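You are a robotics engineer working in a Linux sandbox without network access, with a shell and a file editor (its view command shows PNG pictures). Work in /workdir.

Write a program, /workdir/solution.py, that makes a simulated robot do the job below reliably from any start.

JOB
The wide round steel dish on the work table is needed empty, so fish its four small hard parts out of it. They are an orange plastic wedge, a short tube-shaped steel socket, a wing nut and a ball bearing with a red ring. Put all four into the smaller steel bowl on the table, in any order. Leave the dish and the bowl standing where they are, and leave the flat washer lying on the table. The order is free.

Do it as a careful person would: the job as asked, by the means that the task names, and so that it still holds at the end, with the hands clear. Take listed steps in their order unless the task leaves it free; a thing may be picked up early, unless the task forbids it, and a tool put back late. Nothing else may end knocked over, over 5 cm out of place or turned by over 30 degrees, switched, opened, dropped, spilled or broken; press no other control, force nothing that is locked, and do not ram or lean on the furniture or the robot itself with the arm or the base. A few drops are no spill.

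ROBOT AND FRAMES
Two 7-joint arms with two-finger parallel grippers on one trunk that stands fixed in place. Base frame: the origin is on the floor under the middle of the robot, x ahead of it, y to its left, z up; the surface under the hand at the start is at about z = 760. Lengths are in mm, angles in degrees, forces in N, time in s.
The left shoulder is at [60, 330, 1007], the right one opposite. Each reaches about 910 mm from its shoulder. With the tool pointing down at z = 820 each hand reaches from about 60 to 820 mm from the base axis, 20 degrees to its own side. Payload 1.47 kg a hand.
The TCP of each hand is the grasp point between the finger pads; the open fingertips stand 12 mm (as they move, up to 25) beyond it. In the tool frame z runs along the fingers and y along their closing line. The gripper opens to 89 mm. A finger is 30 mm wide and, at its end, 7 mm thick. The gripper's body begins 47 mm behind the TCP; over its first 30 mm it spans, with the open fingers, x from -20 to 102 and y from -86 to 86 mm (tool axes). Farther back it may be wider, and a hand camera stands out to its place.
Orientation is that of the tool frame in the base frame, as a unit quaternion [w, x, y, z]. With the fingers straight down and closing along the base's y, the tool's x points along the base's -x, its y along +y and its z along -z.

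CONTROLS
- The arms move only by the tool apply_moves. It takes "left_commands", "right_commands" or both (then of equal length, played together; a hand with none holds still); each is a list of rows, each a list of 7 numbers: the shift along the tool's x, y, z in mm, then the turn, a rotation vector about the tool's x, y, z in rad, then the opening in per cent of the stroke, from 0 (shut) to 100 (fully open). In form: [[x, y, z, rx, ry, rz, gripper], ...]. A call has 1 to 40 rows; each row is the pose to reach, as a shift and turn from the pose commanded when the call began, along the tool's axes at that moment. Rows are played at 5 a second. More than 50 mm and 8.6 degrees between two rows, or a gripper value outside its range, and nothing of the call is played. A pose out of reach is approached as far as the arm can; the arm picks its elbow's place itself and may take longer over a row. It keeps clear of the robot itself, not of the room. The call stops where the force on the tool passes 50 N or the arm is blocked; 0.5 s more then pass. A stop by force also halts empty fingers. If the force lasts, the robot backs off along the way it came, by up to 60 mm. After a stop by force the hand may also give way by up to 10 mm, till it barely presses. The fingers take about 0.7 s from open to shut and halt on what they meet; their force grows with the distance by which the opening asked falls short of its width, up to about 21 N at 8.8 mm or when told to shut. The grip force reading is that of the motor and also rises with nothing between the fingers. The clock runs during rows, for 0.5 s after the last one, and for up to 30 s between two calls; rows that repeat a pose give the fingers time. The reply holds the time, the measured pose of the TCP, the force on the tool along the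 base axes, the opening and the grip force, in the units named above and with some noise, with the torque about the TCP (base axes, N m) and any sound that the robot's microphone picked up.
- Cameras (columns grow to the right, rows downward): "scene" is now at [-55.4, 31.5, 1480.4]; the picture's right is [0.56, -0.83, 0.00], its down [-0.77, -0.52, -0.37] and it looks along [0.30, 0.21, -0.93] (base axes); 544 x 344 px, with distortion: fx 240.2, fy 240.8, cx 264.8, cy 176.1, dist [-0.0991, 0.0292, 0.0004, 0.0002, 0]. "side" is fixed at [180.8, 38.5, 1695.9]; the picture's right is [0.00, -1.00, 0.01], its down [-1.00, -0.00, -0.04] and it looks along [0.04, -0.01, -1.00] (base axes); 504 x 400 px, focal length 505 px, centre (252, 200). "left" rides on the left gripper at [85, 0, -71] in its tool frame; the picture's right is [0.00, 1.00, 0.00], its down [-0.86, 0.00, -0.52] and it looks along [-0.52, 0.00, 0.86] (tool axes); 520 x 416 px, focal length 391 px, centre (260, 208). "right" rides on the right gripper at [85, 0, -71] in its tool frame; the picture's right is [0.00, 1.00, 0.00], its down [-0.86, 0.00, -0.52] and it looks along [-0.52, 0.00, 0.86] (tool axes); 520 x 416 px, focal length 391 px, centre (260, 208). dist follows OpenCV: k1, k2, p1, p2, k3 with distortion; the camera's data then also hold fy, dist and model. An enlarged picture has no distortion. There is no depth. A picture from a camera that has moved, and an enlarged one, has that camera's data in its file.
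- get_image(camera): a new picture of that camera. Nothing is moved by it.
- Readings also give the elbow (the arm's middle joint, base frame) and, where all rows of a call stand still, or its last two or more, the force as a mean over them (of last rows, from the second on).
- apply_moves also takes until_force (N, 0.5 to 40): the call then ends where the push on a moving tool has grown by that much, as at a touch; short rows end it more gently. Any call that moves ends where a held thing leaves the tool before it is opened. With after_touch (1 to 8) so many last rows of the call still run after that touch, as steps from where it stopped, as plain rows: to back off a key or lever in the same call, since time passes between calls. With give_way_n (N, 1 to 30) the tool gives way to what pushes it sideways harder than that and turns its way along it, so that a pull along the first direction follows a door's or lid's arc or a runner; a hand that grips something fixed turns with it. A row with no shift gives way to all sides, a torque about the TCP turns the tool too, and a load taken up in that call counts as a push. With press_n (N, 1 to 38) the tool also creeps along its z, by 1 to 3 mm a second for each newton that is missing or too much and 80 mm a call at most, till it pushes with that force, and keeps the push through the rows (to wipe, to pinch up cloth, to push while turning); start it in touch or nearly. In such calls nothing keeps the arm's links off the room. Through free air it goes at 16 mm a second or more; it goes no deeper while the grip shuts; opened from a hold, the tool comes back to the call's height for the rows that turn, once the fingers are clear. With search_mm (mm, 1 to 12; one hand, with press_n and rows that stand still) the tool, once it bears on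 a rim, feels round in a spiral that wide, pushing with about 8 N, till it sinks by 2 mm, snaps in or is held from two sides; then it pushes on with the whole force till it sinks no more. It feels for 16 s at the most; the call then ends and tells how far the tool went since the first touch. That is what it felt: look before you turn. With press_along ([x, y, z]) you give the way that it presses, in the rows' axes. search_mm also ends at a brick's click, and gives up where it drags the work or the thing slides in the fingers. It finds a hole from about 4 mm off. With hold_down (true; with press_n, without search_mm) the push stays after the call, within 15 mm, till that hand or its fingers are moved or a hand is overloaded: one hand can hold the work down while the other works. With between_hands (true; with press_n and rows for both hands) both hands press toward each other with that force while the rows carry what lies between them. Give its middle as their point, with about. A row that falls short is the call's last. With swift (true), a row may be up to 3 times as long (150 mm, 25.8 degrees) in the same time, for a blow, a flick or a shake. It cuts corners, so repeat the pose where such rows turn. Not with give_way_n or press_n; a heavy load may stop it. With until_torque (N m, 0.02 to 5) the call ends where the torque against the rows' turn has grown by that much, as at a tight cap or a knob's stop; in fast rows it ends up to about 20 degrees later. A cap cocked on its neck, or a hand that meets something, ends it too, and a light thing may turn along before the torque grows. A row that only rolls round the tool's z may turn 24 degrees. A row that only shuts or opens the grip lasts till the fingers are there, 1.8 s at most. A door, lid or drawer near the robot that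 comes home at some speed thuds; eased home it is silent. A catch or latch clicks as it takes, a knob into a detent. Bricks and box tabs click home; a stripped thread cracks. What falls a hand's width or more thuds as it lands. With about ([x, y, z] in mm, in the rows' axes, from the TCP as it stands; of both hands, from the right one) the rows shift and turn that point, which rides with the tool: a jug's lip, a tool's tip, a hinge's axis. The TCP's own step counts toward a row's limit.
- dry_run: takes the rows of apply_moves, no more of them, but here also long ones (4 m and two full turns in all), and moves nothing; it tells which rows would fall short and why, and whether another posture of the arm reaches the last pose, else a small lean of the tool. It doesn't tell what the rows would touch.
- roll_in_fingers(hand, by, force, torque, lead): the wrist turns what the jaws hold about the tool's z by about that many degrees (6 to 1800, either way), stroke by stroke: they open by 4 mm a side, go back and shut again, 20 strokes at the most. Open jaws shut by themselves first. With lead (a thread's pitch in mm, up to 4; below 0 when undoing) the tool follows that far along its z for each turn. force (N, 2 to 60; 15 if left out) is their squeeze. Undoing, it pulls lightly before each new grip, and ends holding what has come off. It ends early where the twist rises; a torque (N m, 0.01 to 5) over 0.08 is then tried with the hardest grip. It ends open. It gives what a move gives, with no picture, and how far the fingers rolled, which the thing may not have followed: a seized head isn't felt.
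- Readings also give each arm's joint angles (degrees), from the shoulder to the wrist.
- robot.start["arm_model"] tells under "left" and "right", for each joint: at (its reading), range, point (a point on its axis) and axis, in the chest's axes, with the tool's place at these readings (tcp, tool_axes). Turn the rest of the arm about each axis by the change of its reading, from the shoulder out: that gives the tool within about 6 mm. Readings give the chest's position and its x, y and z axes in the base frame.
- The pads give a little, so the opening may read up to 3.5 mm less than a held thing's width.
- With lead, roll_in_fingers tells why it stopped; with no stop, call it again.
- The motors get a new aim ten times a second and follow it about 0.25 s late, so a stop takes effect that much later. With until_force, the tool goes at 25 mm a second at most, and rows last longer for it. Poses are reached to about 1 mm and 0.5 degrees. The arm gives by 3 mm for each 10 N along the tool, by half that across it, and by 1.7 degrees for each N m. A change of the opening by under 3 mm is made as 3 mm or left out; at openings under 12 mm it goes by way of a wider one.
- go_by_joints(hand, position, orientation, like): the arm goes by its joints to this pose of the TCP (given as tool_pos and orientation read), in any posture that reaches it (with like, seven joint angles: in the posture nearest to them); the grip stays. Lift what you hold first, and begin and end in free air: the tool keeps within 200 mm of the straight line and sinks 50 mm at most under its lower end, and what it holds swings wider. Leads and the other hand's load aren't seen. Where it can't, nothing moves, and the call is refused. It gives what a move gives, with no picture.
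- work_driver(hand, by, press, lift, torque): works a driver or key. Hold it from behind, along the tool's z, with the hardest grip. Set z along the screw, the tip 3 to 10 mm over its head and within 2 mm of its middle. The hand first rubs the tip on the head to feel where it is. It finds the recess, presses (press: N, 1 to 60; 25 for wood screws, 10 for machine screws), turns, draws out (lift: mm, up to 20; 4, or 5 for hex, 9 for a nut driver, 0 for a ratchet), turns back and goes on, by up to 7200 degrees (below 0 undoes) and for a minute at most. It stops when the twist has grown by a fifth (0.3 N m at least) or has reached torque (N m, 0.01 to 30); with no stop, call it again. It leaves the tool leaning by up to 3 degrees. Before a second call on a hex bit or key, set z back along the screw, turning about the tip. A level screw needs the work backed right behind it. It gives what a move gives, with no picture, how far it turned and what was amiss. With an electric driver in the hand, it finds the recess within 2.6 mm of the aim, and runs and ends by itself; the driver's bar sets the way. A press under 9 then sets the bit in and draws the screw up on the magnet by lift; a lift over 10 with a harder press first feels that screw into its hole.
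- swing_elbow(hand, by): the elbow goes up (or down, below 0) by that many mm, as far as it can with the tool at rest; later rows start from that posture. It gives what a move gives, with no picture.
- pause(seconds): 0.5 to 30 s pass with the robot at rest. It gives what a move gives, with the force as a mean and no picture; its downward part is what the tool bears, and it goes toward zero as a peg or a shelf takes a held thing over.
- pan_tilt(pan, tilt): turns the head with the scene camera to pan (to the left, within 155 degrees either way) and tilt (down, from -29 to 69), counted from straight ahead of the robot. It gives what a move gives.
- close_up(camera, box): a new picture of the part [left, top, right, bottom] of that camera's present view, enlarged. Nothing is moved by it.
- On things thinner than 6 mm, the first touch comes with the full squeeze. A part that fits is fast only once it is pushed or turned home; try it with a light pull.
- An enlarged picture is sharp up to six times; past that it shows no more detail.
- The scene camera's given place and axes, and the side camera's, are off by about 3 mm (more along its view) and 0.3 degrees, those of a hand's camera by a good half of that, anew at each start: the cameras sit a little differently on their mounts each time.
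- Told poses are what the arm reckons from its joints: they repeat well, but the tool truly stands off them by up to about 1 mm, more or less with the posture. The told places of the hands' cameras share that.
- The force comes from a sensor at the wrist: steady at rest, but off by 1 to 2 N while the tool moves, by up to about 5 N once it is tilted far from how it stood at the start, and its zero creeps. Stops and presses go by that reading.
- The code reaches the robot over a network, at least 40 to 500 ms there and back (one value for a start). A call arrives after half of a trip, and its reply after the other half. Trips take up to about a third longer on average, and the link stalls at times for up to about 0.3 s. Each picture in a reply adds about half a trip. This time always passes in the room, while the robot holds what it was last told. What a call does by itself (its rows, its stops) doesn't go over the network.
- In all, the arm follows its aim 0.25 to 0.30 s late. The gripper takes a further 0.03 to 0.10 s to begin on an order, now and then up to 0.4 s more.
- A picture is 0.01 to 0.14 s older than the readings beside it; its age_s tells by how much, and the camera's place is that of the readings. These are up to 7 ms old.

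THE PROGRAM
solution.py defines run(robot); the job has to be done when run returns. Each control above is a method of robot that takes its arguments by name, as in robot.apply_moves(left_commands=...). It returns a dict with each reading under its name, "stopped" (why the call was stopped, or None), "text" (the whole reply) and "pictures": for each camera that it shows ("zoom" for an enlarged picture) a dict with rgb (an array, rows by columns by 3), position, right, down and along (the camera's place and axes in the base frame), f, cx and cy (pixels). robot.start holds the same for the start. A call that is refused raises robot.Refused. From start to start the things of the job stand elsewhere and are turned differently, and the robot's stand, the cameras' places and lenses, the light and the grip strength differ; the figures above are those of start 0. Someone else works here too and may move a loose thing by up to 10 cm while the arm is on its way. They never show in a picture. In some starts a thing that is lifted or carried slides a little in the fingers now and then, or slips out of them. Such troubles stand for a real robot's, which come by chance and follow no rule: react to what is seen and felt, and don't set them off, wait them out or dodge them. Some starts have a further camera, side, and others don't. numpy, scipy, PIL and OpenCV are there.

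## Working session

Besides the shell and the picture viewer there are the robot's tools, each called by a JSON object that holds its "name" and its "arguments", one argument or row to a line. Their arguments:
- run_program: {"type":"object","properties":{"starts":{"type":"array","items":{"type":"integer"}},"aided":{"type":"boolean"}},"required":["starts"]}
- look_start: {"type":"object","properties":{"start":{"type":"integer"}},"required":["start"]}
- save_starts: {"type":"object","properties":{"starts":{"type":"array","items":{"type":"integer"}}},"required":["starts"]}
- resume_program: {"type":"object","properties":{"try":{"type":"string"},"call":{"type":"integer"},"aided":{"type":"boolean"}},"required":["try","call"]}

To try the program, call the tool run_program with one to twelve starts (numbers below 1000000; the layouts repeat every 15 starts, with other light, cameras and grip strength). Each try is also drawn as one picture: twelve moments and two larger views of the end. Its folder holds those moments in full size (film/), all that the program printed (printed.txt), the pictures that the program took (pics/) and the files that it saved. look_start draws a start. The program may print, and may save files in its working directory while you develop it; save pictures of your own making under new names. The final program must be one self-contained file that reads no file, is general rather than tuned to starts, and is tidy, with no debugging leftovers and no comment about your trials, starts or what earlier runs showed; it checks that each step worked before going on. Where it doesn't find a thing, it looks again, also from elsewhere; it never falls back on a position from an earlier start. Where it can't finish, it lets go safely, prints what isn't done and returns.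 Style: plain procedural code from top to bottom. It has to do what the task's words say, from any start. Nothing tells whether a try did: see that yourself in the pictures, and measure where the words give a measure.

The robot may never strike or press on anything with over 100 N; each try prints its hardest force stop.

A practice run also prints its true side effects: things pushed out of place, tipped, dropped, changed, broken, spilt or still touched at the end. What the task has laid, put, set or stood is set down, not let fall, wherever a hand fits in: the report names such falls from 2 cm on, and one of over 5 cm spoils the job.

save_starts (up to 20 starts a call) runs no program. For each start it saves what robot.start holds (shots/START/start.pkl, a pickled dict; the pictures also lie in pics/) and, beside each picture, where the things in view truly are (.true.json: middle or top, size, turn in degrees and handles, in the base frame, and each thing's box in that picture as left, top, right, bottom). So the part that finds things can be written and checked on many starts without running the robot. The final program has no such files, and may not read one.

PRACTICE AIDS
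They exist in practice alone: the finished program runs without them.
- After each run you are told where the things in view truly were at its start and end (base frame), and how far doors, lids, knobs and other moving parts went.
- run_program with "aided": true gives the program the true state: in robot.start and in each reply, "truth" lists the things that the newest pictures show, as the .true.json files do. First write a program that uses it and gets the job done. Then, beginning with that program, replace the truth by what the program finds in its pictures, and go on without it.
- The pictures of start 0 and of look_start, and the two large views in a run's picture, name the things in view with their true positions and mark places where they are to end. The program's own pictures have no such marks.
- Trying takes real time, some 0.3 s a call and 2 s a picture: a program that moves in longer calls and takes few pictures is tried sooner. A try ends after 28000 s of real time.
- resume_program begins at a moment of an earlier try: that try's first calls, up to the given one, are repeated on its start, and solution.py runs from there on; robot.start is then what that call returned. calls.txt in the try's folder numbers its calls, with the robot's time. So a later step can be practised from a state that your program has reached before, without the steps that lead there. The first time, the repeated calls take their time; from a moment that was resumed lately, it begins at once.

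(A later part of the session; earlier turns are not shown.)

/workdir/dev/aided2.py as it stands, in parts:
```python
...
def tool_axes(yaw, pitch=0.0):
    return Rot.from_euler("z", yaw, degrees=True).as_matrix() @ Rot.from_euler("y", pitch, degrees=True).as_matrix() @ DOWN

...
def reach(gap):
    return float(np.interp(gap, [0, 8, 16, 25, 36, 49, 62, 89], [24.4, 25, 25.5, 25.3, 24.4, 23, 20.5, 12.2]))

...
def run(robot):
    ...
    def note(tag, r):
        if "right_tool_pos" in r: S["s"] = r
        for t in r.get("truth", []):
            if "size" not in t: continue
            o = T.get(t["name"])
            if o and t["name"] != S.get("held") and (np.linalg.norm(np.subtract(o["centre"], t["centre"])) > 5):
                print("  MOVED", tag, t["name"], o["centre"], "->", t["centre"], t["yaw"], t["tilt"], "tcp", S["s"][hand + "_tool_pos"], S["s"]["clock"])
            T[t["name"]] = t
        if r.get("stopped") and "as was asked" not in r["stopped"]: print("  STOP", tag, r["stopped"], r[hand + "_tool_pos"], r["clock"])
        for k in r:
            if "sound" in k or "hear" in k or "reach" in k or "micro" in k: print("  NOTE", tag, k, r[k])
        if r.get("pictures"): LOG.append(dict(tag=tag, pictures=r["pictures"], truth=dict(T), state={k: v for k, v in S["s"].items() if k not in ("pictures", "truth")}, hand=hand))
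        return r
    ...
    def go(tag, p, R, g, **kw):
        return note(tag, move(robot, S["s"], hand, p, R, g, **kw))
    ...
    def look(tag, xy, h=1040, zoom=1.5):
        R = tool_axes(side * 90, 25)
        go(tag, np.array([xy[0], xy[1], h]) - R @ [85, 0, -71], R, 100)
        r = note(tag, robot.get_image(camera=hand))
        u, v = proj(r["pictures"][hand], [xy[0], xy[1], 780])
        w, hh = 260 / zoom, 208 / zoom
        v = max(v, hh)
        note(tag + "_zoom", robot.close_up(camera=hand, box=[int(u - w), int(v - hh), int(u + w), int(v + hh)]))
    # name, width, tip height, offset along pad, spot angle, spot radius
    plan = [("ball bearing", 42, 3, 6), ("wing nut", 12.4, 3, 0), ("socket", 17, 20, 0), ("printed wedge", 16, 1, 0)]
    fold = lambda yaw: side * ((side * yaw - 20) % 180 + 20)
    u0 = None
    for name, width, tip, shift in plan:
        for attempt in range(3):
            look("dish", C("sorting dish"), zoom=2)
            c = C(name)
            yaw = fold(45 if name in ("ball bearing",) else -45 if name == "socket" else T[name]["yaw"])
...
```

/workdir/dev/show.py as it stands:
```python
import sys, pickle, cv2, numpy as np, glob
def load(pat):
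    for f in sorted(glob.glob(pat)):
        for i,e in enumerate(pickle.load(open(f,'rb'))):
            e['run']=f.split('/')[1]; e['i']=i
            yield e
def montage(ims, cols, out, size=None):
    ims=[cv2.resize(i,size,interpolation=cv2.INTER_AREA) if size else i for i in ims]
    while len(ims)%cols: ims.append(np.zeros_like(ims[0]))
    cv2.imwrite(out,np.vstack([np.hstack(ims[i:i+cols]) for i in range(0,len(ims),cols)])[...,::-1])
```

View /workdir/view/g.png

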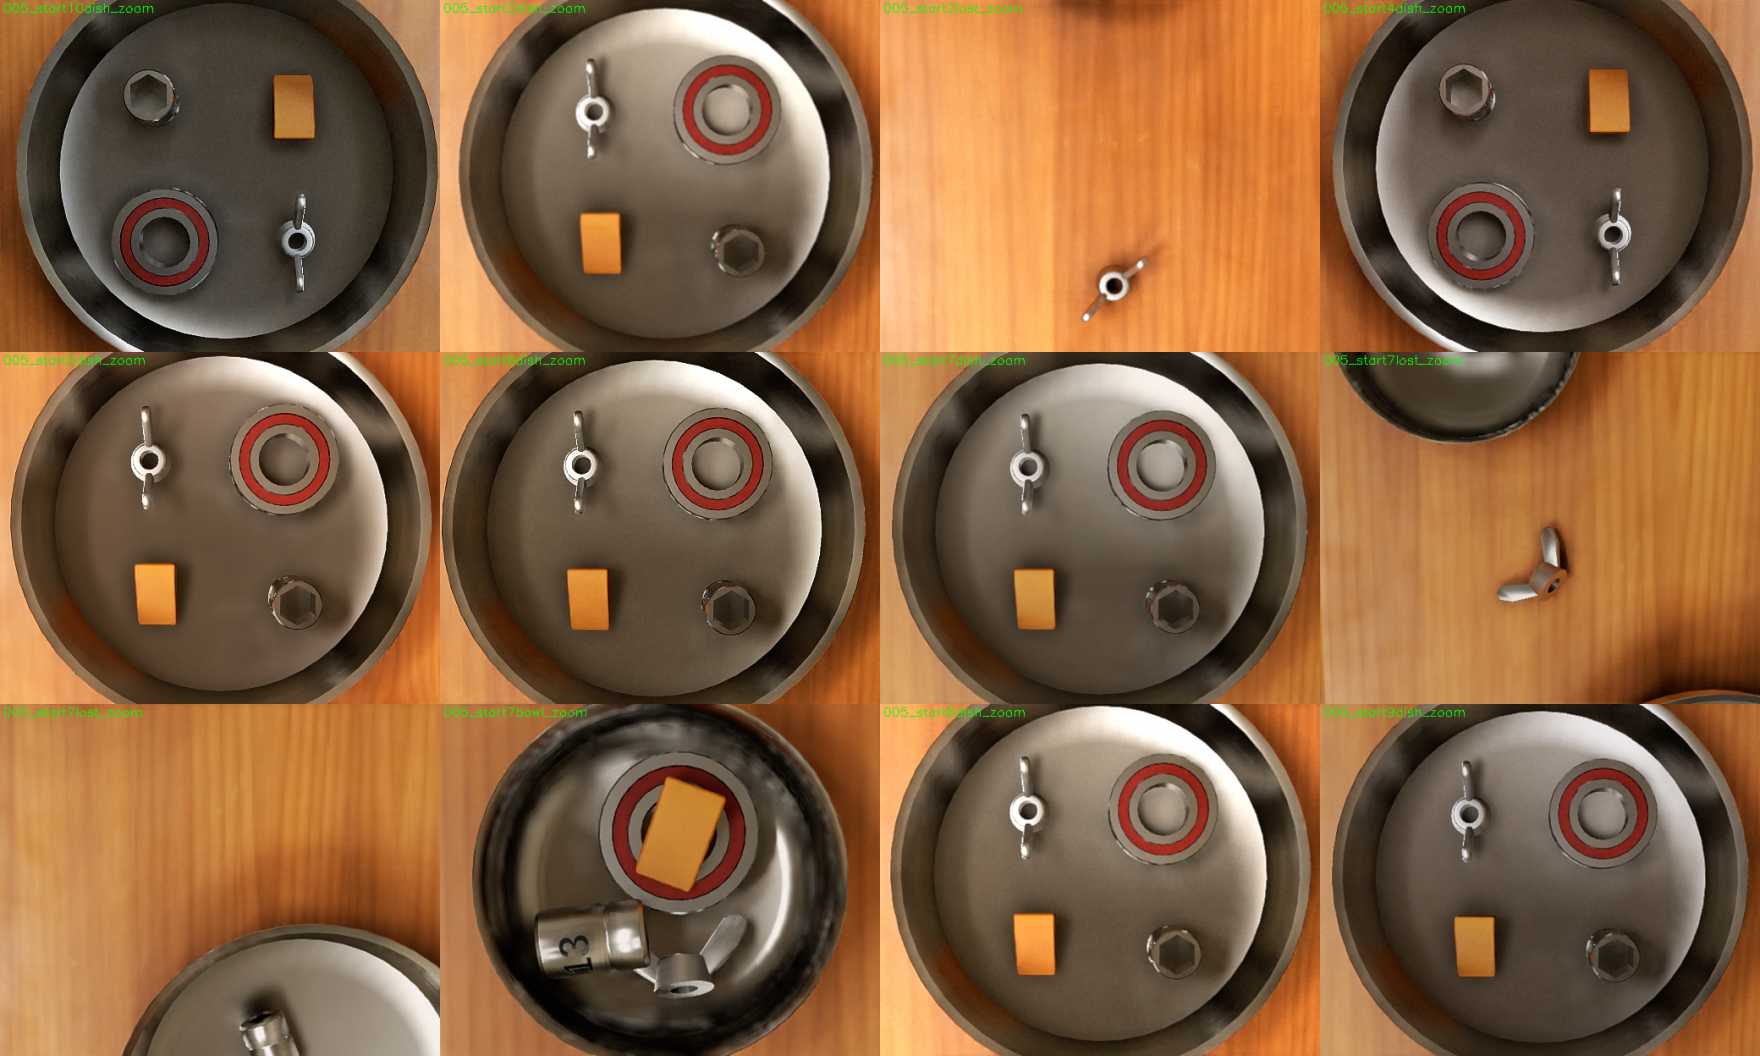

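```bash
cd /workdir; python3 - <<'E'
s=open('dev/aided2.py').read()
head=s[:s.index('    # name, width, tip height')]
head=head.replace('print("  MOVED"','0 and print("  MOVED"')
body='''
    rng = np.random.default_rng(int(abs(robot.start["left_tool_pos"][0]) * 10))
    fold = lambda yaw: side * ((side * yaw - 20) % 180 + 20)
    names = ["ball bearing", "wing nut", "socket", "printed wedge"]
    W = {"ball bearing": 42, "wing nut": 20, "socket": 19, "printed wedge": 16}
    def pick(name):
        c = C(name); t = T[name]
        yaw = t["yaw"]
        if name == "socket" and t["tilt"] > 45: yaw += 90
        if name == "ball bearing" or (name == "socket" and t["tilt"] < 45):
            d = c - C("sorting dish"); yaw = np.degrees(np.arctan2(d[1], d[0]))
        R = tool_axes(fold(yaw)); w = W[name]; g = (w + 10) / 0.888
        go("hover", [c[0], c[1], 815 + reach(w)], R, g, hold=1)
        note("hover", robot.get_image(camera=hand))
        z = t["foot_top_z"][0] + 2 + reach(w)
        r = go("down", [c[0], c[1], z], R, g, step=5, until_force=3)
        r = go("shut", r[hand + "_tool_pos"], R, 0, hold=1)
        print(name[:9], t["tilt"], r[hand + "_finger_gap"], round(r[hand + "_tool_pos"][2] - z, 1), end="; ")
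        go("lift", [c[0], c[1], 850], R, 0, step=20)
        return w
    def drop(name, xy, w, z):
        R = tool_axes(side * rng.uniform(50, 150), rng.uniform(0, 35) if name != "ball bearing" else rng.uniform(0, 15))
        go("carry", [xy[0], xy[1], z], R, 0)
        go("open", [xy[0], xy[1], z], R, (w + 20) / 0.888, hold=3)
        go("up", [xy[0], xy[1], 900], R, 100)
    for rnd in range(3):
        d = C("sorting dish")[:2]; b = C("magnetic parts bowl")[:2]
        used = []
        for name in names:
            for k in range(500):
                if rnd == 1:
                    xy = d + rng.uniform(-38, 38, 2)
                    if all(np.linalg.norm(xy - u) > 35 - k / 20 for u in used): break
                else:
                    xy = d + (b - d) * rng.uniform(0, 1.1) + rng.uniform(-110, 110, 2)
                    if 290 < xy[0] < 450 and np.linalg.norm(xy - d) > 112 and np.linalg.norm(xy - b) > 85 and all(np.linalg.norm(xy - u) > 60 for u in used): break
            used.append(xy)
            w = pick(name)
            drop(name, xy, w, 842 if rnd == 1 else 830)
        if rnd == 1:
            look("dish", d, zoom=2)
            for name in names[1:3]: look("part:" + name, C(name), zoom=3)
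        else:
            look("table", (d + b) / 2, zoom=2)
            for name in names: look("part:" + name, C(name) + rng.uniform(-8, 8, 3), zoom=3)
        print()
    pickle.dump(LOG, open("log.pkl", "wb"))
'''
open('solution.py','w').write(head+body)
E
cp solution.py dev/collect.py
```

```text
(no output)
```

{"name": "run_program", "arguments": {
  "starts": [11,12,13,14,15,16],
  "aided": true
}}

```text
start 11: the program ran to its end; ended at 177 s after 137 calls; force stops 0; side effects: none; picture: runs/006_start11/film.png
truly, at the start (base frame, mm): printed wedge middle [344.0, -274.0, 775.0], turned -90.0 degrees; magnetic parts bowl middle [315.0, 111.0, 777.0], turned 42.0 degrees; socket middle [398.0, -275.0, 785.0], turned -90.0 degrees; wing nut middle [342.0, -221.0, 781.0], turned -90.0 degrees; ball bearing middle [394.0, -221.0, 777.0], turned -90.0 degrees; open key middle [518.0, -270.0, 820.0], slid to -0.0 (shut 0.0, open 3.0); motor plug middle [611.0, 90.0, 768.0], turned -90.0 degrees; mode switch middle [520.0, -376.0, 823.0], slid to 0.0 (shut 0.0, open 16.0); sorting dish middle [370.0, -247.0, 781.0], turned -90.0 degrees; cycle key middle [518.0, -336.0, 820.0], slid to -0.0 (shut 0.0, open 3.0); close key middle [518.0, -303.0, 820.0], slid to -0.0 (shut 0.0, open 3.0); motor lead middle [692.0, -56.0, 763.0]; driver power switch middle [562.0, -376.0, 823.0], slid to 0.0 (shut 0.0, open 16.0); kitchen scale tare button middle [514.0, 215.0, 779.0], slid to -0.0 (shut 0.0, open 2.0); claw driver middle [540.0, -330.0, 788.0], turned -90.0 degrees; wooden test cylinder middle [680.0, -255.0, 815.0], turned -90.0 degrees
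truly, at the end (base frame, mm): printed wedge middle [333.0, -282.0, 775.0], turned -154.0 degrees; magnetic parts bowl middle [315.0, 111.0, 777.0], turned 42.0 degrees; socket middle [418.0, 118.0, 768.0], turned 22.0 degrees; wing nut middle [335.0, 14.0, 765.0], turned -59.0 degrees; ball bearing middle [347.0, -246.0, 777.0], turned -83.0 degrees; sorting dish middle [368.0, -250.0, 781.0], turned -91.0 degrees; cycle key middle [518.0, -336.0, 820.0], slid to -0.0 (shut 0.0, open 3.0); close key middle [518.0, -303.0, 820.0], slid to -0.0 (shut 0.0, open 3.0); open key middle [518.0, -270.0, 820.0], slid to -0.0 (shut 0.0, open 3.0); mode switch middle [520.0, -376.0, 823.0], slid to 0.0 (shut 0.0, open 16.0); washer middle [330.0, -467.0, 761.0], turned -90.0 degrees; claw driver middle [540.0, -330.0, 788.0], turned -90.0 degrees; driver power switch middle [562.0, -376.0, 823.0], slid to 0.0 (shut 0.0, open 16.0); steel base plate middle [523.0, -522.0, 766.0], turned -90.0 degrees; wooden test cylinder middle [680.0, -255.0, 815.0], turned -90.0 degrees; driver mains cord middle [766.0, -273.0, 917.0]
truly, parts that move: open key slides from 0 (shut) to 3 (open) mm: -0 at the start, -0 to -0 on the way, -0 at the end; mode switch slides from 0 (shut) to 16 (open) mm: 0 at the start, 0 to 0 on the way, 0 at the end; cycle key slides from 0 (shut) to 3 (open) mm: -0 at the start, -0 to -0 on the way, -0 at the end; close key slides from 0 (shut) to 3 (open) mm: -0 at the start, -0 to -0 on the way, -0 at the end; driver power switch slides from 0 (shut) to 16 (open) mm: 0 at the start, 0 to 0 on the way, 0 at the end; kitchen scale tare button slides from 0 (shut) to 2 (open) mm: -0 at the start, -0 to -0 on the way, -0 at the end
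right 7.1 [19.5, -22.4, 1.1, 120.5, 0.5, 81.7, -69.5] [-25.9, -33.4, -1.0, 125.3, -0.5, 88.0, -116.9]
ball bear 0 42.0 0.6; wing nut 0 0.0 7.1; socket 0 18.5 0.2; printed w 0 16.0 -0.1; 
ball bear 0 41.7 0.3; wing nut 0 2.8 9.3; socket 90 19.3 2.9; printed w 0 16.0 0.5; 
ball bear 0 0.0 10.6; wing nut 114 9.2 8.4; socket 90 19.3 2.9; printed w 0 0.0 15.1;

start 12: the program ran to its end; ended at 194 s after 137 calls; force stops 0; side effects: none; picture: runs/006_start12/film.png
truly, at the start (base frame, mm): printed wedge middle [394.0, -61.0, 775.0], turned -90.0 degrees; magnetic parts bowl middle [332.0, 284.0, 777.0], turned -85.0 degrees; socket middle [448.0, -62.0, 785.0], turned -90.0 degrees; wing nut middle [392.0, -8.0, 781.0], turned -90.0 degrees; ball bearing middle [444.0, -8.0, 777.0], turned -90.0 degrees; kitchen scale tare button middle [564.0, 215.0, 779.0], slid to -0.0 (shut 0.0, open 2.0); sorting dish middle [420.0, -34.0, 781.0], turned -90.0 degrees; washer middle [380.0, -254.0, 761.0], turned -90.0 degrees; open key middle [568.0, -270.0, 820.0], slid to -0.0 (shut 0.0, open 3.0); close key middle [568.0, -303.0, 820.0], slid to -0.0 (shut 0.0, open 3.0); kitchen scale middle [650.0, 270.0, 769.0], turned -90.0 degrees; cycle key middle [568.0, -336.0, 820.0], slid to -0.0 (shut 0.0, open 3.0); motor plug middle [661.0, 90.0, 768.0], turned -90.0 degrees; mode switch middle [570.0, -376.0, 823.0], slid to 0.0 (shut 0.0, open 16.0); claw driver middle [590.0, -330.0, 788.0], turned -90.0 degrees
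truly, at the end (base frame, mm): printed wedge middle [292.0, -13.0, 764.0], turned 170.0 degrees; magnetic parts bowl middle [332.0, 284.0, 777.0], turned -85.0 degrees; socket middle [386.0, -70.0, 779.0], turned 42.0 degrees; wing nut middle [466.0, -58.0, 777.0], turned -118.0 degrees; ball bearing middle [408.0, 293.0, 766.0], turned -75.0 degrees; sorting dish middle [420.0, -34.0, 781.0], turned -90.0 degrees; washer middle [380.0, -254.0, 761.0], turned -90.0 degrees; mode switch middle [570.0, -376.0, 823.0], slid to 0.0 (shut 0.0, open 16.0); cycle key middle [568.0, -336.0, 820.0], slid to -0.0 (shut 0.0, open 3.0); close key middle [568.0, -303.0, 820.0], slid to -0.0 (shut 0.0, open 3.0); driver power switch middle [612.0, -376.0, 823.0], slid to 0.0 (shut 0.0, open 16.0); motor plug middle [661.0, 90.0, 768.0], turned -90.0 degrees; steel base plate middle [573.0, -522.0, 766.0], turned -90.0 degrees; open key middle [568.0, -270.0, 820.0], slid to -0.0 (shut 0.0, open 3.0); claw driver middle [590.0, -330.0, 788.0], turned -90.0 degrees
truly, parts that move: kitchen scale tare button slides from 0 (shut) to 2 (open) mm: -0 at the start, -0 to -0 on the way, -0 at the end; open key slides from 0 (shut) to 3 (open) mm: -0 at the start, -0 to -0 on the way, -0 at the end; close key slides from 0 (shut) to 3 (open) mm: -0 at the start, -0 to -0 on the way, -0 at the end; cycle key slides from 0 (shut) to 3 (open) mm: -0 at the start, -0 to -0 on the way, -0 at the end; mode switch slides from 0 (shut) to 16 (open) mm: 0 at the start, 0 to 0 on the way, 0 at the end; driver power switch slides from 0 (shut) to 16 (open) mm: 0 at the start, 0 to 0 on the way, 0 at the end
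left 5.1 [22.6, -22.1, -1.3, 120.1, -0.7, 82.1, -68.6] [-26.2, -33.5, -0.8, 125.4, -0.4, 87.9, -117.0]
ball bear 0 42.0 -0.2; wing nut 0 12.4 -0.1; socket 0 18.4 -0.0; printed w 0 15.9 -0.2; 
ball bear 0 42.0 -0.2;   STOP carry stopped in row 5 (left hand): the held thing left the tool; the commanded pose is now the measured one [410.9, 221.5, 847.9] 81.1
wing nut 0 12.4 -0.9; socket 90 19.6 2.8; printed w 0 15.9 0.2; 
ball bear 0 0.0 30.1; wing nut 90 0.0 28.9; socket 90 0.0 33.6; printed w 0 15.9 0.0;

start 13: the program ran to its end; ended at 181 s after 137 calls; force stops 0; side effects: none; picture: runs/006_start13/film.png
truly, at the start (base frame, mm): printed wedge middle [394.0, -119.0, 775.0], turned -90.0 degrees; magnetic parts bowl middle [322.0, 137.0, 777.0], turned 160.0 degrees; socket middle [448.0, -120.0, 785.0], turned -90.0 degrees; wing nut middle [392.0, -66.0, 781.0], turned -90.0 degrees; ball bearing middle [444.0, -66.0, 777.0], turned -90.0 degrees; mode switch middle [570.0, -226.0, 823.0], slid to 0.0 (shut 0.0, open 16.0); cycle key middle [568.0, -186.0, 820.0], slid to -0.0 (shut 0.0, open 3.0); close key middle [568.0, -153.0, 820.0], slid to -0.0 (shut 0.0, open 3.0); open key middle [568.0, -120.0, 820.0], slid to -0.0 (shut 0.0, open 3.0); driver power switch middle [612.0, -226.0, 823.0], slid to 0.0 (shut 0.0, open 16.0); sorting dish middle [420.0, -92.0, 781.0], turned -90.0 degrees; washer middle [380.0, -312.0, 761.0], turned -90.0 degrees; claw driver middle [590.0, -180.0, 788.0], turned -90.0 degrees; steel base plate middle [573.0, -372.0, 766.0], turned -90.0 degrees; motor plug middle [661.0, 240.0, 768.0], turned -90.0 degrees; kitchen scale tare button middle [564.0, 365.0, 779.0], slid to -0.0 (shut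 0.0, open 2.0)
truly, at the end (base frame, mm): printed wedge middle [450.0, -132.0, 775.0], turned -80.0 degrees; magnetic parts bowl middle [322.0, 137.0, 777.0], turned 160.0 degrees; socket middle [418.0, 57.0, 768.0], turned 34.0 degrees; wing nut middle [312.0, 35.0, 770.0], turned -139.0 degrees; ball bearing middle [382.0, 70.0, 766.0], turned -20.0 degrees; cycle key middle [568.0, -186.0, 820.0], slid to -0.0 (shut 0.0, open 3.0); close key middle [568.0, -153.0, 820.0], slid to -0.0 (shut 0.0, open 3.0); mode switch middle [570.0, -226.0, 823.0], slid to 0.0 (shut 0.0, open 16.0); open key middle [568.0, -120.0, 820.0], slid to -0.0 (shut 0.0, open 3.0); sorting dish middle [421.0, -93.0, 781.0], turned -90.0 degrees; driver power switch middle [612.0, -226.0, 823.0], slid to 0.0 (shut 0.0, open 16.0); claw driver middle [590.0, -180.0, 788.0], turned -90.0 degrees; washer middle [380.0, -312.0, 761.0], turned -90.0 degrees; steel base plate middle [573.0, -372.0, 766.0], turned -90.0 degrees; wooden test cylinder middle [730.0, -105.0, 815.0], turned -90.0 degrees; driver mains cord middle [815.0, -123.0, 917.0]
truly, parts that move: mode switch slides from 0 (shut) to 16 (open) mm: 0 at the start, 0 to 0 on the way, 0 at the end; cycle key slides from 0 (shut) to 3 (open) mm: -0 at the start, -0 to -0 on the way, -0 at the end; close key slides from 0 (shut) to 3 (open) mm: -0 at the start, -0 to -0 on the way, -0 at the end; open key slides from 0 (shut) to 3 (open) mm: -0 at the start, -0 to -0 on the way, -0 at the end; driver power switch slides from 0 (shut) to 16 (open) mm: 0 at the start, 0 to 0 on the way, 0 at the end; kitchen scale tare button slides from 0 (shut) to 2 (open) mm: -0 at the start, -0 to -0 on the way, -0 at the end
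right 4.8 [20.9, -22.0, 0.0, 120.1, 0.1, 82.0, -69.0] [-26.1, -33.2, -1.0, 125.1, -0.4, 88.2, -117.1]
ball bear 0 42.2 -0.1; wing nut 0 12.6 -0.1; socket 0 16.6 0.6; printed w 0 15.9 0.3; 
ball bear 0 41.4 0.0; wing nut 0 12.6 -0.4; socket 90 19.2 2.9; printed w 0 15.9 0.2; 
ball bear 0 42.2 6.7; wing nut 0 12.6 0.3; socket 90 19.2 0.4; printed w 0 0.0 28.3;

start 14: the program ran to its end; ended at 180 s after 137 calls; force stops 0; side effects: none; picture: runs/006_start14/film.png
truly, at the start (base frame, mm): printed wedge middle [300.0, -107.0, 775.0], turned -90.0 degrees; magnetic parts bowl middle [291.0, 144.0, 777.0], turned -51.0 degrees; socket middle [354.0, -108.0, 785.0], turned -90.0 degrees; wing nut middle [298.0, -54.0, 781.0], turned -90.0 degrees; ball bearing middle [350.0, -54.0, 777.0], turned -90.0 degrees; open key middle [518.0, -270.0, 820.0], slid to -0.0 (shut 0.0, open 3.0); close key middle [518.0, -303.0, 820.0], slid to -0.0 (shut 0.0, open 3.0); cycle key middle [518.0, -336.0, 820.0], slid to -0.0 (shut 0.0, open 3.0); mode switch middle [520.0, -376.0, 823.0], slid to 0.0 (shut 0.0, open 16.0); driver power switch middle [562.0, -376.0, 823.0], slid to 0.0 (shut 0.0, open 16.0); claw driver middle [540.0, -330.0, 788.0], turned -90.0 degrees; washer middle [286.0, -300.0, 761.0], turned -90.0 degrees; wooden test cylinder middle [680.0, -255.0, 815.0], turned -90.0 degrees; sorting dish middle [326.0, -80.0, 781.0], turned -90.0 degrees; driver mains cord middle [765.0, -273.0, 917.0]; steel base plate middle [523.0, -522.0, 766.0], turned -90.0 degrees
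truly, at the end (base frame, mm): printed wedge middle [302.0, -86.0, 772.0], turned -76.0 degrees; magnetic parts bowl middle [291.0, 144.0, 777.0], turned -51.0 degrees; socket middle [345.0, -118.0, 779.0], turned 136.0 degrees; wing nut middle [326.0, -91.0, 777.0], turned -120.0 degrees; ball bearing middle [363.0, 90.0, 766.0], turned -84.0 degrees; sorting dish middle [326.0, -80.0, 781.0], turned -90.0 degrees; washer middle [286.0, -300.0, 761.0], turned -90.0 degrees; claw driver middle [540.0, -330.0, 788.0], turned -90.0 degrees; motor plug middle [611.0, 90.0, 768.0], turned -90.0 degrees; wooden test cylinder middle [680.0, -255.0, 815.0], turned -90.0 degrees; kitchen scale tare button middle [514.0, 215.0, 779.0], slid to -0.0 (shut 0.0, open 2.0); motor lead middle [692.0, -56.0, 763.0]
truly, parts that move: open key slides from 0 (shut) to 3 (open) mm: -0 at the start, -0 to -0 on the way, -0 at the end; close key slides from 0 (shut) to 3 (open) mm: -0 at the start, -0 to -0 on the way, -0 at the end; cycle key slides from 0 (shut) to 3 (open) mm: -0 at the start, -0 to -0 on the way, -0 at the end; mode switch slides from 0 (shut) to 16 (open) mm: 0 at the start, 0 to 0 on the way, 0 at the end; driver power switch slides from 0 (shut) to 16 (open) mm: 0 at the start, 0 to 0 on the way, 0 at the end; kitchen scale tare button slides from 0 (shut) to 2 (open) mm: -0 at the start, -0 to -0 on the way, -0 at the end; dowel pin slides from 0 (shut) to 16 (open) mm: 0 at the start, 0 to 0 on the way, 0 at the end
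right 5.4 [20.6, -22.1, 0.2, 120.3, 0.2, 81.9, -69.1] [-26.0, -33.3, -0.8, 125.2, -0.5, 88.0, -116.7]
ball bear 0 42.2 -0.5; wing nut 0 12.6 0.6; socket 0 16.6 -0.0; printed w 0 15.9 0.0; 
ball bear 0 42.2 0.4; wing nut 114 14.4 7.0; socket 90 19.2 0.2; printed w 156 15.9 5.7; 
ball bear 0 41.4 0.2; wing nut 114 0.0 18.1; socket 90 0.0 17.1; printed w 156 0.0 17.0;

start 15: the program ran to its end; ended at 208 s after 137 calls; force stops 0; side effects: none; picture: runs/006_start15/film.png
truly, at the start (base frame, mm): printed wedge middle [344.0, -83.0, 775.0], turned -90.0 degrees; magnetic parts bowl middle [262.0, 136.0, 777.0], turned 170.0 degrees; socket middle [398.0, -84.0, 785.0], turned -90.0 degrees; wing nut middle [342.0, -30.0, 781.0], turned -90.0 degrees; ball bearing middle [394.0, -30.0, 777.0], turned -90.0 degrees; open key middle [518.0, -320.0, 820.0], slid to -0.0 (shut 0.0, open 3.0); close key middle [518.0, -353.0, 820.0], slid to -0.0 (shut 0.0, open 3.0); cycle key middle [518.0, -386.0, 820.0], slid to -0.0 (shut 0.0, open 3.0); washer middle [330.0, -276.0, 761.0], turned -90.0 degrees; mode switch middle [520.0, -426.0, 823.0], slid to 0.0 (shut 0.0, open 16.0); sorting dish middle [370.0, -56.0, 781.0], turned -90.0 degrees; claw driver middle [540.0, -380.0, 788.0], turned -90.0 degrees; driver power switch middle [562.0, -426.0, 823.0], slid to 0.0 (shut 0.0, open 16.0); kitchen scale tare button middle [514.0, 165.0, 779.0], slid to -0.0 (shut 0.0, open 2.0); wooden test cylinder middle [680.0, -305.0, 815.0], turned -90.0 degrees; driver mains cord middle [765.0, -323.0, 917.0]
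truly, at the end (base frame, mm): printed wedge middle [326.0, -33.0, 772.0], turned 50.0 degrees; magnetic parts bowl middle [262.0, 136.0, 777.0], turned 170.0 degrees; socket middle [318.0, 190.0, 768.0], turned 65.0 degrees; wing nut middle [327.0, 37.0, 766.0], turned -136.0 degrees; ball bearing middle [363.0, 135.0, 766.0], turned 138.0 degrees; sorting dish middle [370.0, -57.0, 781.0], turned -90.0 degrees; washer middle [330.0, -276.0, 761.0], turned -90.0 degrees; open key middle [518.0, -320.0, 820.0], slid to -0.0 (shut 0.0, open 3.0); kitchen scale tare button middle [514.0, 165.0, 779.0], slid to -0.0 (shut 0.0, open 2.0); motor plug middle [611.0, 40.0, 768.0], turned -90.0 degrees; close key middle [518.0, -353.0, 820.0], slid to -0.0 (shut 0.0, open 3.0); cycle key middle [518.0, -386.0, 820.0], slid to -0.0 (shut 0.0, open 3.0); claw driver middle [540.0, -380.0, 788.0], turned -90.0 degrees; motor lead middle [692.0, -106.0, 763.0]; wooden test cylinder middle [680.0, -305.0, 815.0], turned -90.0 degrees; kitchen scale middle [600.0, 220.0, 769.0], turned -90.0 degrees
truly, parts that move: open key slides from 0 (shut) to 3 (open) mm: -0 at the start, -0 to -0 on the way, -0 at the end; close key slides from 0 (shut) to 3 (open) mm: -0 at the start, -0 to -0 on the way, -0 at the end; cycle key slides from 0 (shut) to 3 (open) mm: -0 at the start, -0 to -0 on the way, -0 at the end; mode switch slides from 0 (shut) to 16 (open) mm: 0 at the start, 0 to 0 on the way, 0 at the end; driver power switch slides from 0 (shut) to 16 (open) mm: 0 at the start, 0 to 0 on the way, 0 at the end; kitchen scale tare button slides from 0 (shut) to 2 (open) mm: -0 at the start, -0 to -0 on the way, -0 at the end
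right 4.8 [21.0, -22.1, -0.1, 120.3, -0.1, 81.9, -69.0] [-26.0, -33.2, -1.0, 125.2, -0.6, 88.0, -116.7]
ball bear 0 42.0 0.5; wing nut 0 12.4 0.1; socket 0 18.5 -0.3; printed w 0 16.0 -0.1; 
ball bear 0 41.6 0.2; wing nut 114 20.4 2.0; socket 90 19.1 3.0; printed w 0 16.0 0.3; 
ball bear 0 41.2 0.3; wing nut 90 18.9 0.1; socket 90 19.1 3.1; printed w 156 0.0 37.4;

start 16: the program ran to its end; ended at 194 s after 137 calls; force stops 0; side effects: none; picture: runs/006_start16/film.png
truly, at the start (base frame, mm): printed wedge middle [344.0, -198.0, 775.0], turned -90.0 degrees; magnetic parts bowl middle [336.0, 229.0, 777.0], turned 35.0 degrees; socket middle [398.0, -199.0, 785.0], turned -90.0 degrees; wing nut middle [342.0, -145.0, 781.0], turned -90.0 degrees; ball bearing middle [394.0, -145.0, 777.0], turned -90.0 degrees; open key middle [518.0, -270.0, 820.0], slid to -0.0 (shut 0.0, open 3.0); close key middle [518.0, -303.0, 820.0], slid to -0.0 (shut 0.0, open 3.0); cycle key middle [518.0, -336.0, 820.0], slid to -0.0 (shut 0.0, open 3.0); mode switch middle [520.0, -376.0, 823.0], slid to 0.0 (shut 0.0, open 16.0); sorting dish middle [370.0, -171.0, 781.0], turned -90.0 degrees; driver power switch middle [562.0, -376.0, 823.0], slid to 0.0 (shut 0.0, open 16.0); claw driver middle [540.0, -330.0, 788.0], turned -90.0 degrees; washer middle [330.0, -391.0, 761.0], turned -90.0 degrees; kitchen scale tare button middle [514.0, 215.0, 779.0], slid to -0.0 (shut 0.0, open 2.0); motor plug middle [611.0, 90.0, 768.0], turned -90.0 degrees; wooden test cylinder middle [680.0, -255.0, 815.0], turned -90.0 degrees
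truly, at the end (base frame, mm): printed wedge middle [377.0, -89.0, 764.0], turned -114.0 degrees; magnetic parts bowl middle [336.0, 229.0, 777.0], turned 35.0 degrees; socket middle [416.0, 147.0, 768.0], turned -135.0 degrees; wing nut middle [370.0, -217.0, 776.0], turned -53.0 degrees; ball bearing middle [308.0, -47.0, 766.0], turned -17.0 degrees; sorting dish middle [371.0, -171.0, 781.0], turned -90.0 degrees; open key middle [518.0, -270.0, 820.0], slid to -0.0 (shut 0.0, open 3.0); close key middle [518.0, -303.0, 820.0], slid to -0.0 (shut 0.0, open 3.0); kitchen scale tare button middle [514.0, 215.0, 779.0], slid to -0.0 (shut 0.0, open 2.0); cycle key middle [518.0, -336.0, 820.0], slid to -0.0 (shut 0.0, open 3.0); washer middle [330.0, -391.0, 761.0], turned -90.0 degrees; mode switch middle [520.0, -376.0, 823.0], slid to 0.0 (shut 0.0, open 16.0); claw driver middle [540.0, -330.0, 788.0], turned -90.0 degrees; motor lead middle [692.0, -56.0, 763.0]; driver power switch middle [562.0, -376.0, 823.0], slid to 0.0 (shut 0.0, open 16.0); steel base plate middle [523.0, -522.0, 766.0], turned -90.0 degrees
truly, parts that move: open key slides from 0 (shut) to 3 (open) mm: -0 at the start, -0 to -0 on the way, -0 at the end; close key slides from 0 (shut) to 3 (open) mm: -0 at the start, -0 to -0 on the way, -0 at the end; cycle key slides from 0 (shut) to 3 (open) mm: -0 at the start, -0 to -0 on the way, -0 at the end; mode switch slides from 0 (shut) to 16 (open) mm: 0 at the start, 0 to 0 on the way, 0 at the end; driver power switch slides from 0 (shut) to 16 (open) mm: 0 at the start, 0 to 0 on the way, 0 at the end; kitchen scale tare button slides from 0 (shut) to 2 (open) mm: -0 at the start, -0 to -0 on the way, -0 at the end
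left 5.2 [19.9, -22.4, 0.7, 120.5, 0.3, 81.7, -69.4] [-26.1, -33.5, -0.8, 125.3, -0.5, 87.9, -116.8]
ball bear 0 42.0 -0.2;   STOP carry stopped in row 12 (left hand): the held thing left the tool; the commanded pose is now the measured one [301.3, 93.2, 829.5] 17.3
wing nut 0 12.3 0.5; socket 0 18.3 0.7; printed w 0 15.9 0.6; 
ball bear 0 42.0 0.6; wing nut 114 20.4 1.8; socket 90 19.2 2.7; printed w 0 15.9 0.5; 
ball bear 0 41.1 2.0;   STOP shut stopped in row 2 (left hand): the held thing left the tool; the commanded pose is now the measured one [376.7, -212.2, 816.0] 147.9
wing nut 180 0.0 17.6; socket 90 19.2 0.9; printed w 0 15.9 0.8;
```

```bash
cd /workdir
python3 - <<'E'
import sys; sys.path.insert(0,'dev')
from show import *
ims=[];im2=[]
for e in load('runs/006_*/log.pkl'):
    if e['tag']=='dish_zoom':
        im=e['pictures']['zoom']['rgb'].copy(); cv2.putText(im,e['run'],(3,14),0,0.5,(0,255,0),1); ims.append(im)
    if e['tag'].startswith('part') and e['tag'].endswith('zoom') and 'bearing' not in e['tag']:
        n=e['tag'][5:-5]
        if e['truth'][n]['foot_top_z'][0]<764:
            im=e['pictures']['zoom']['rgb'][58:358,110:410].copy(); im2.append((n,im))
montage(ims,3,'view/g.png')
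im2.sort(key=lambda t:t[0])
montage([i for n,i in im2],7,'view/g2.png',(220,220))
E
```

```text
(no output)
```

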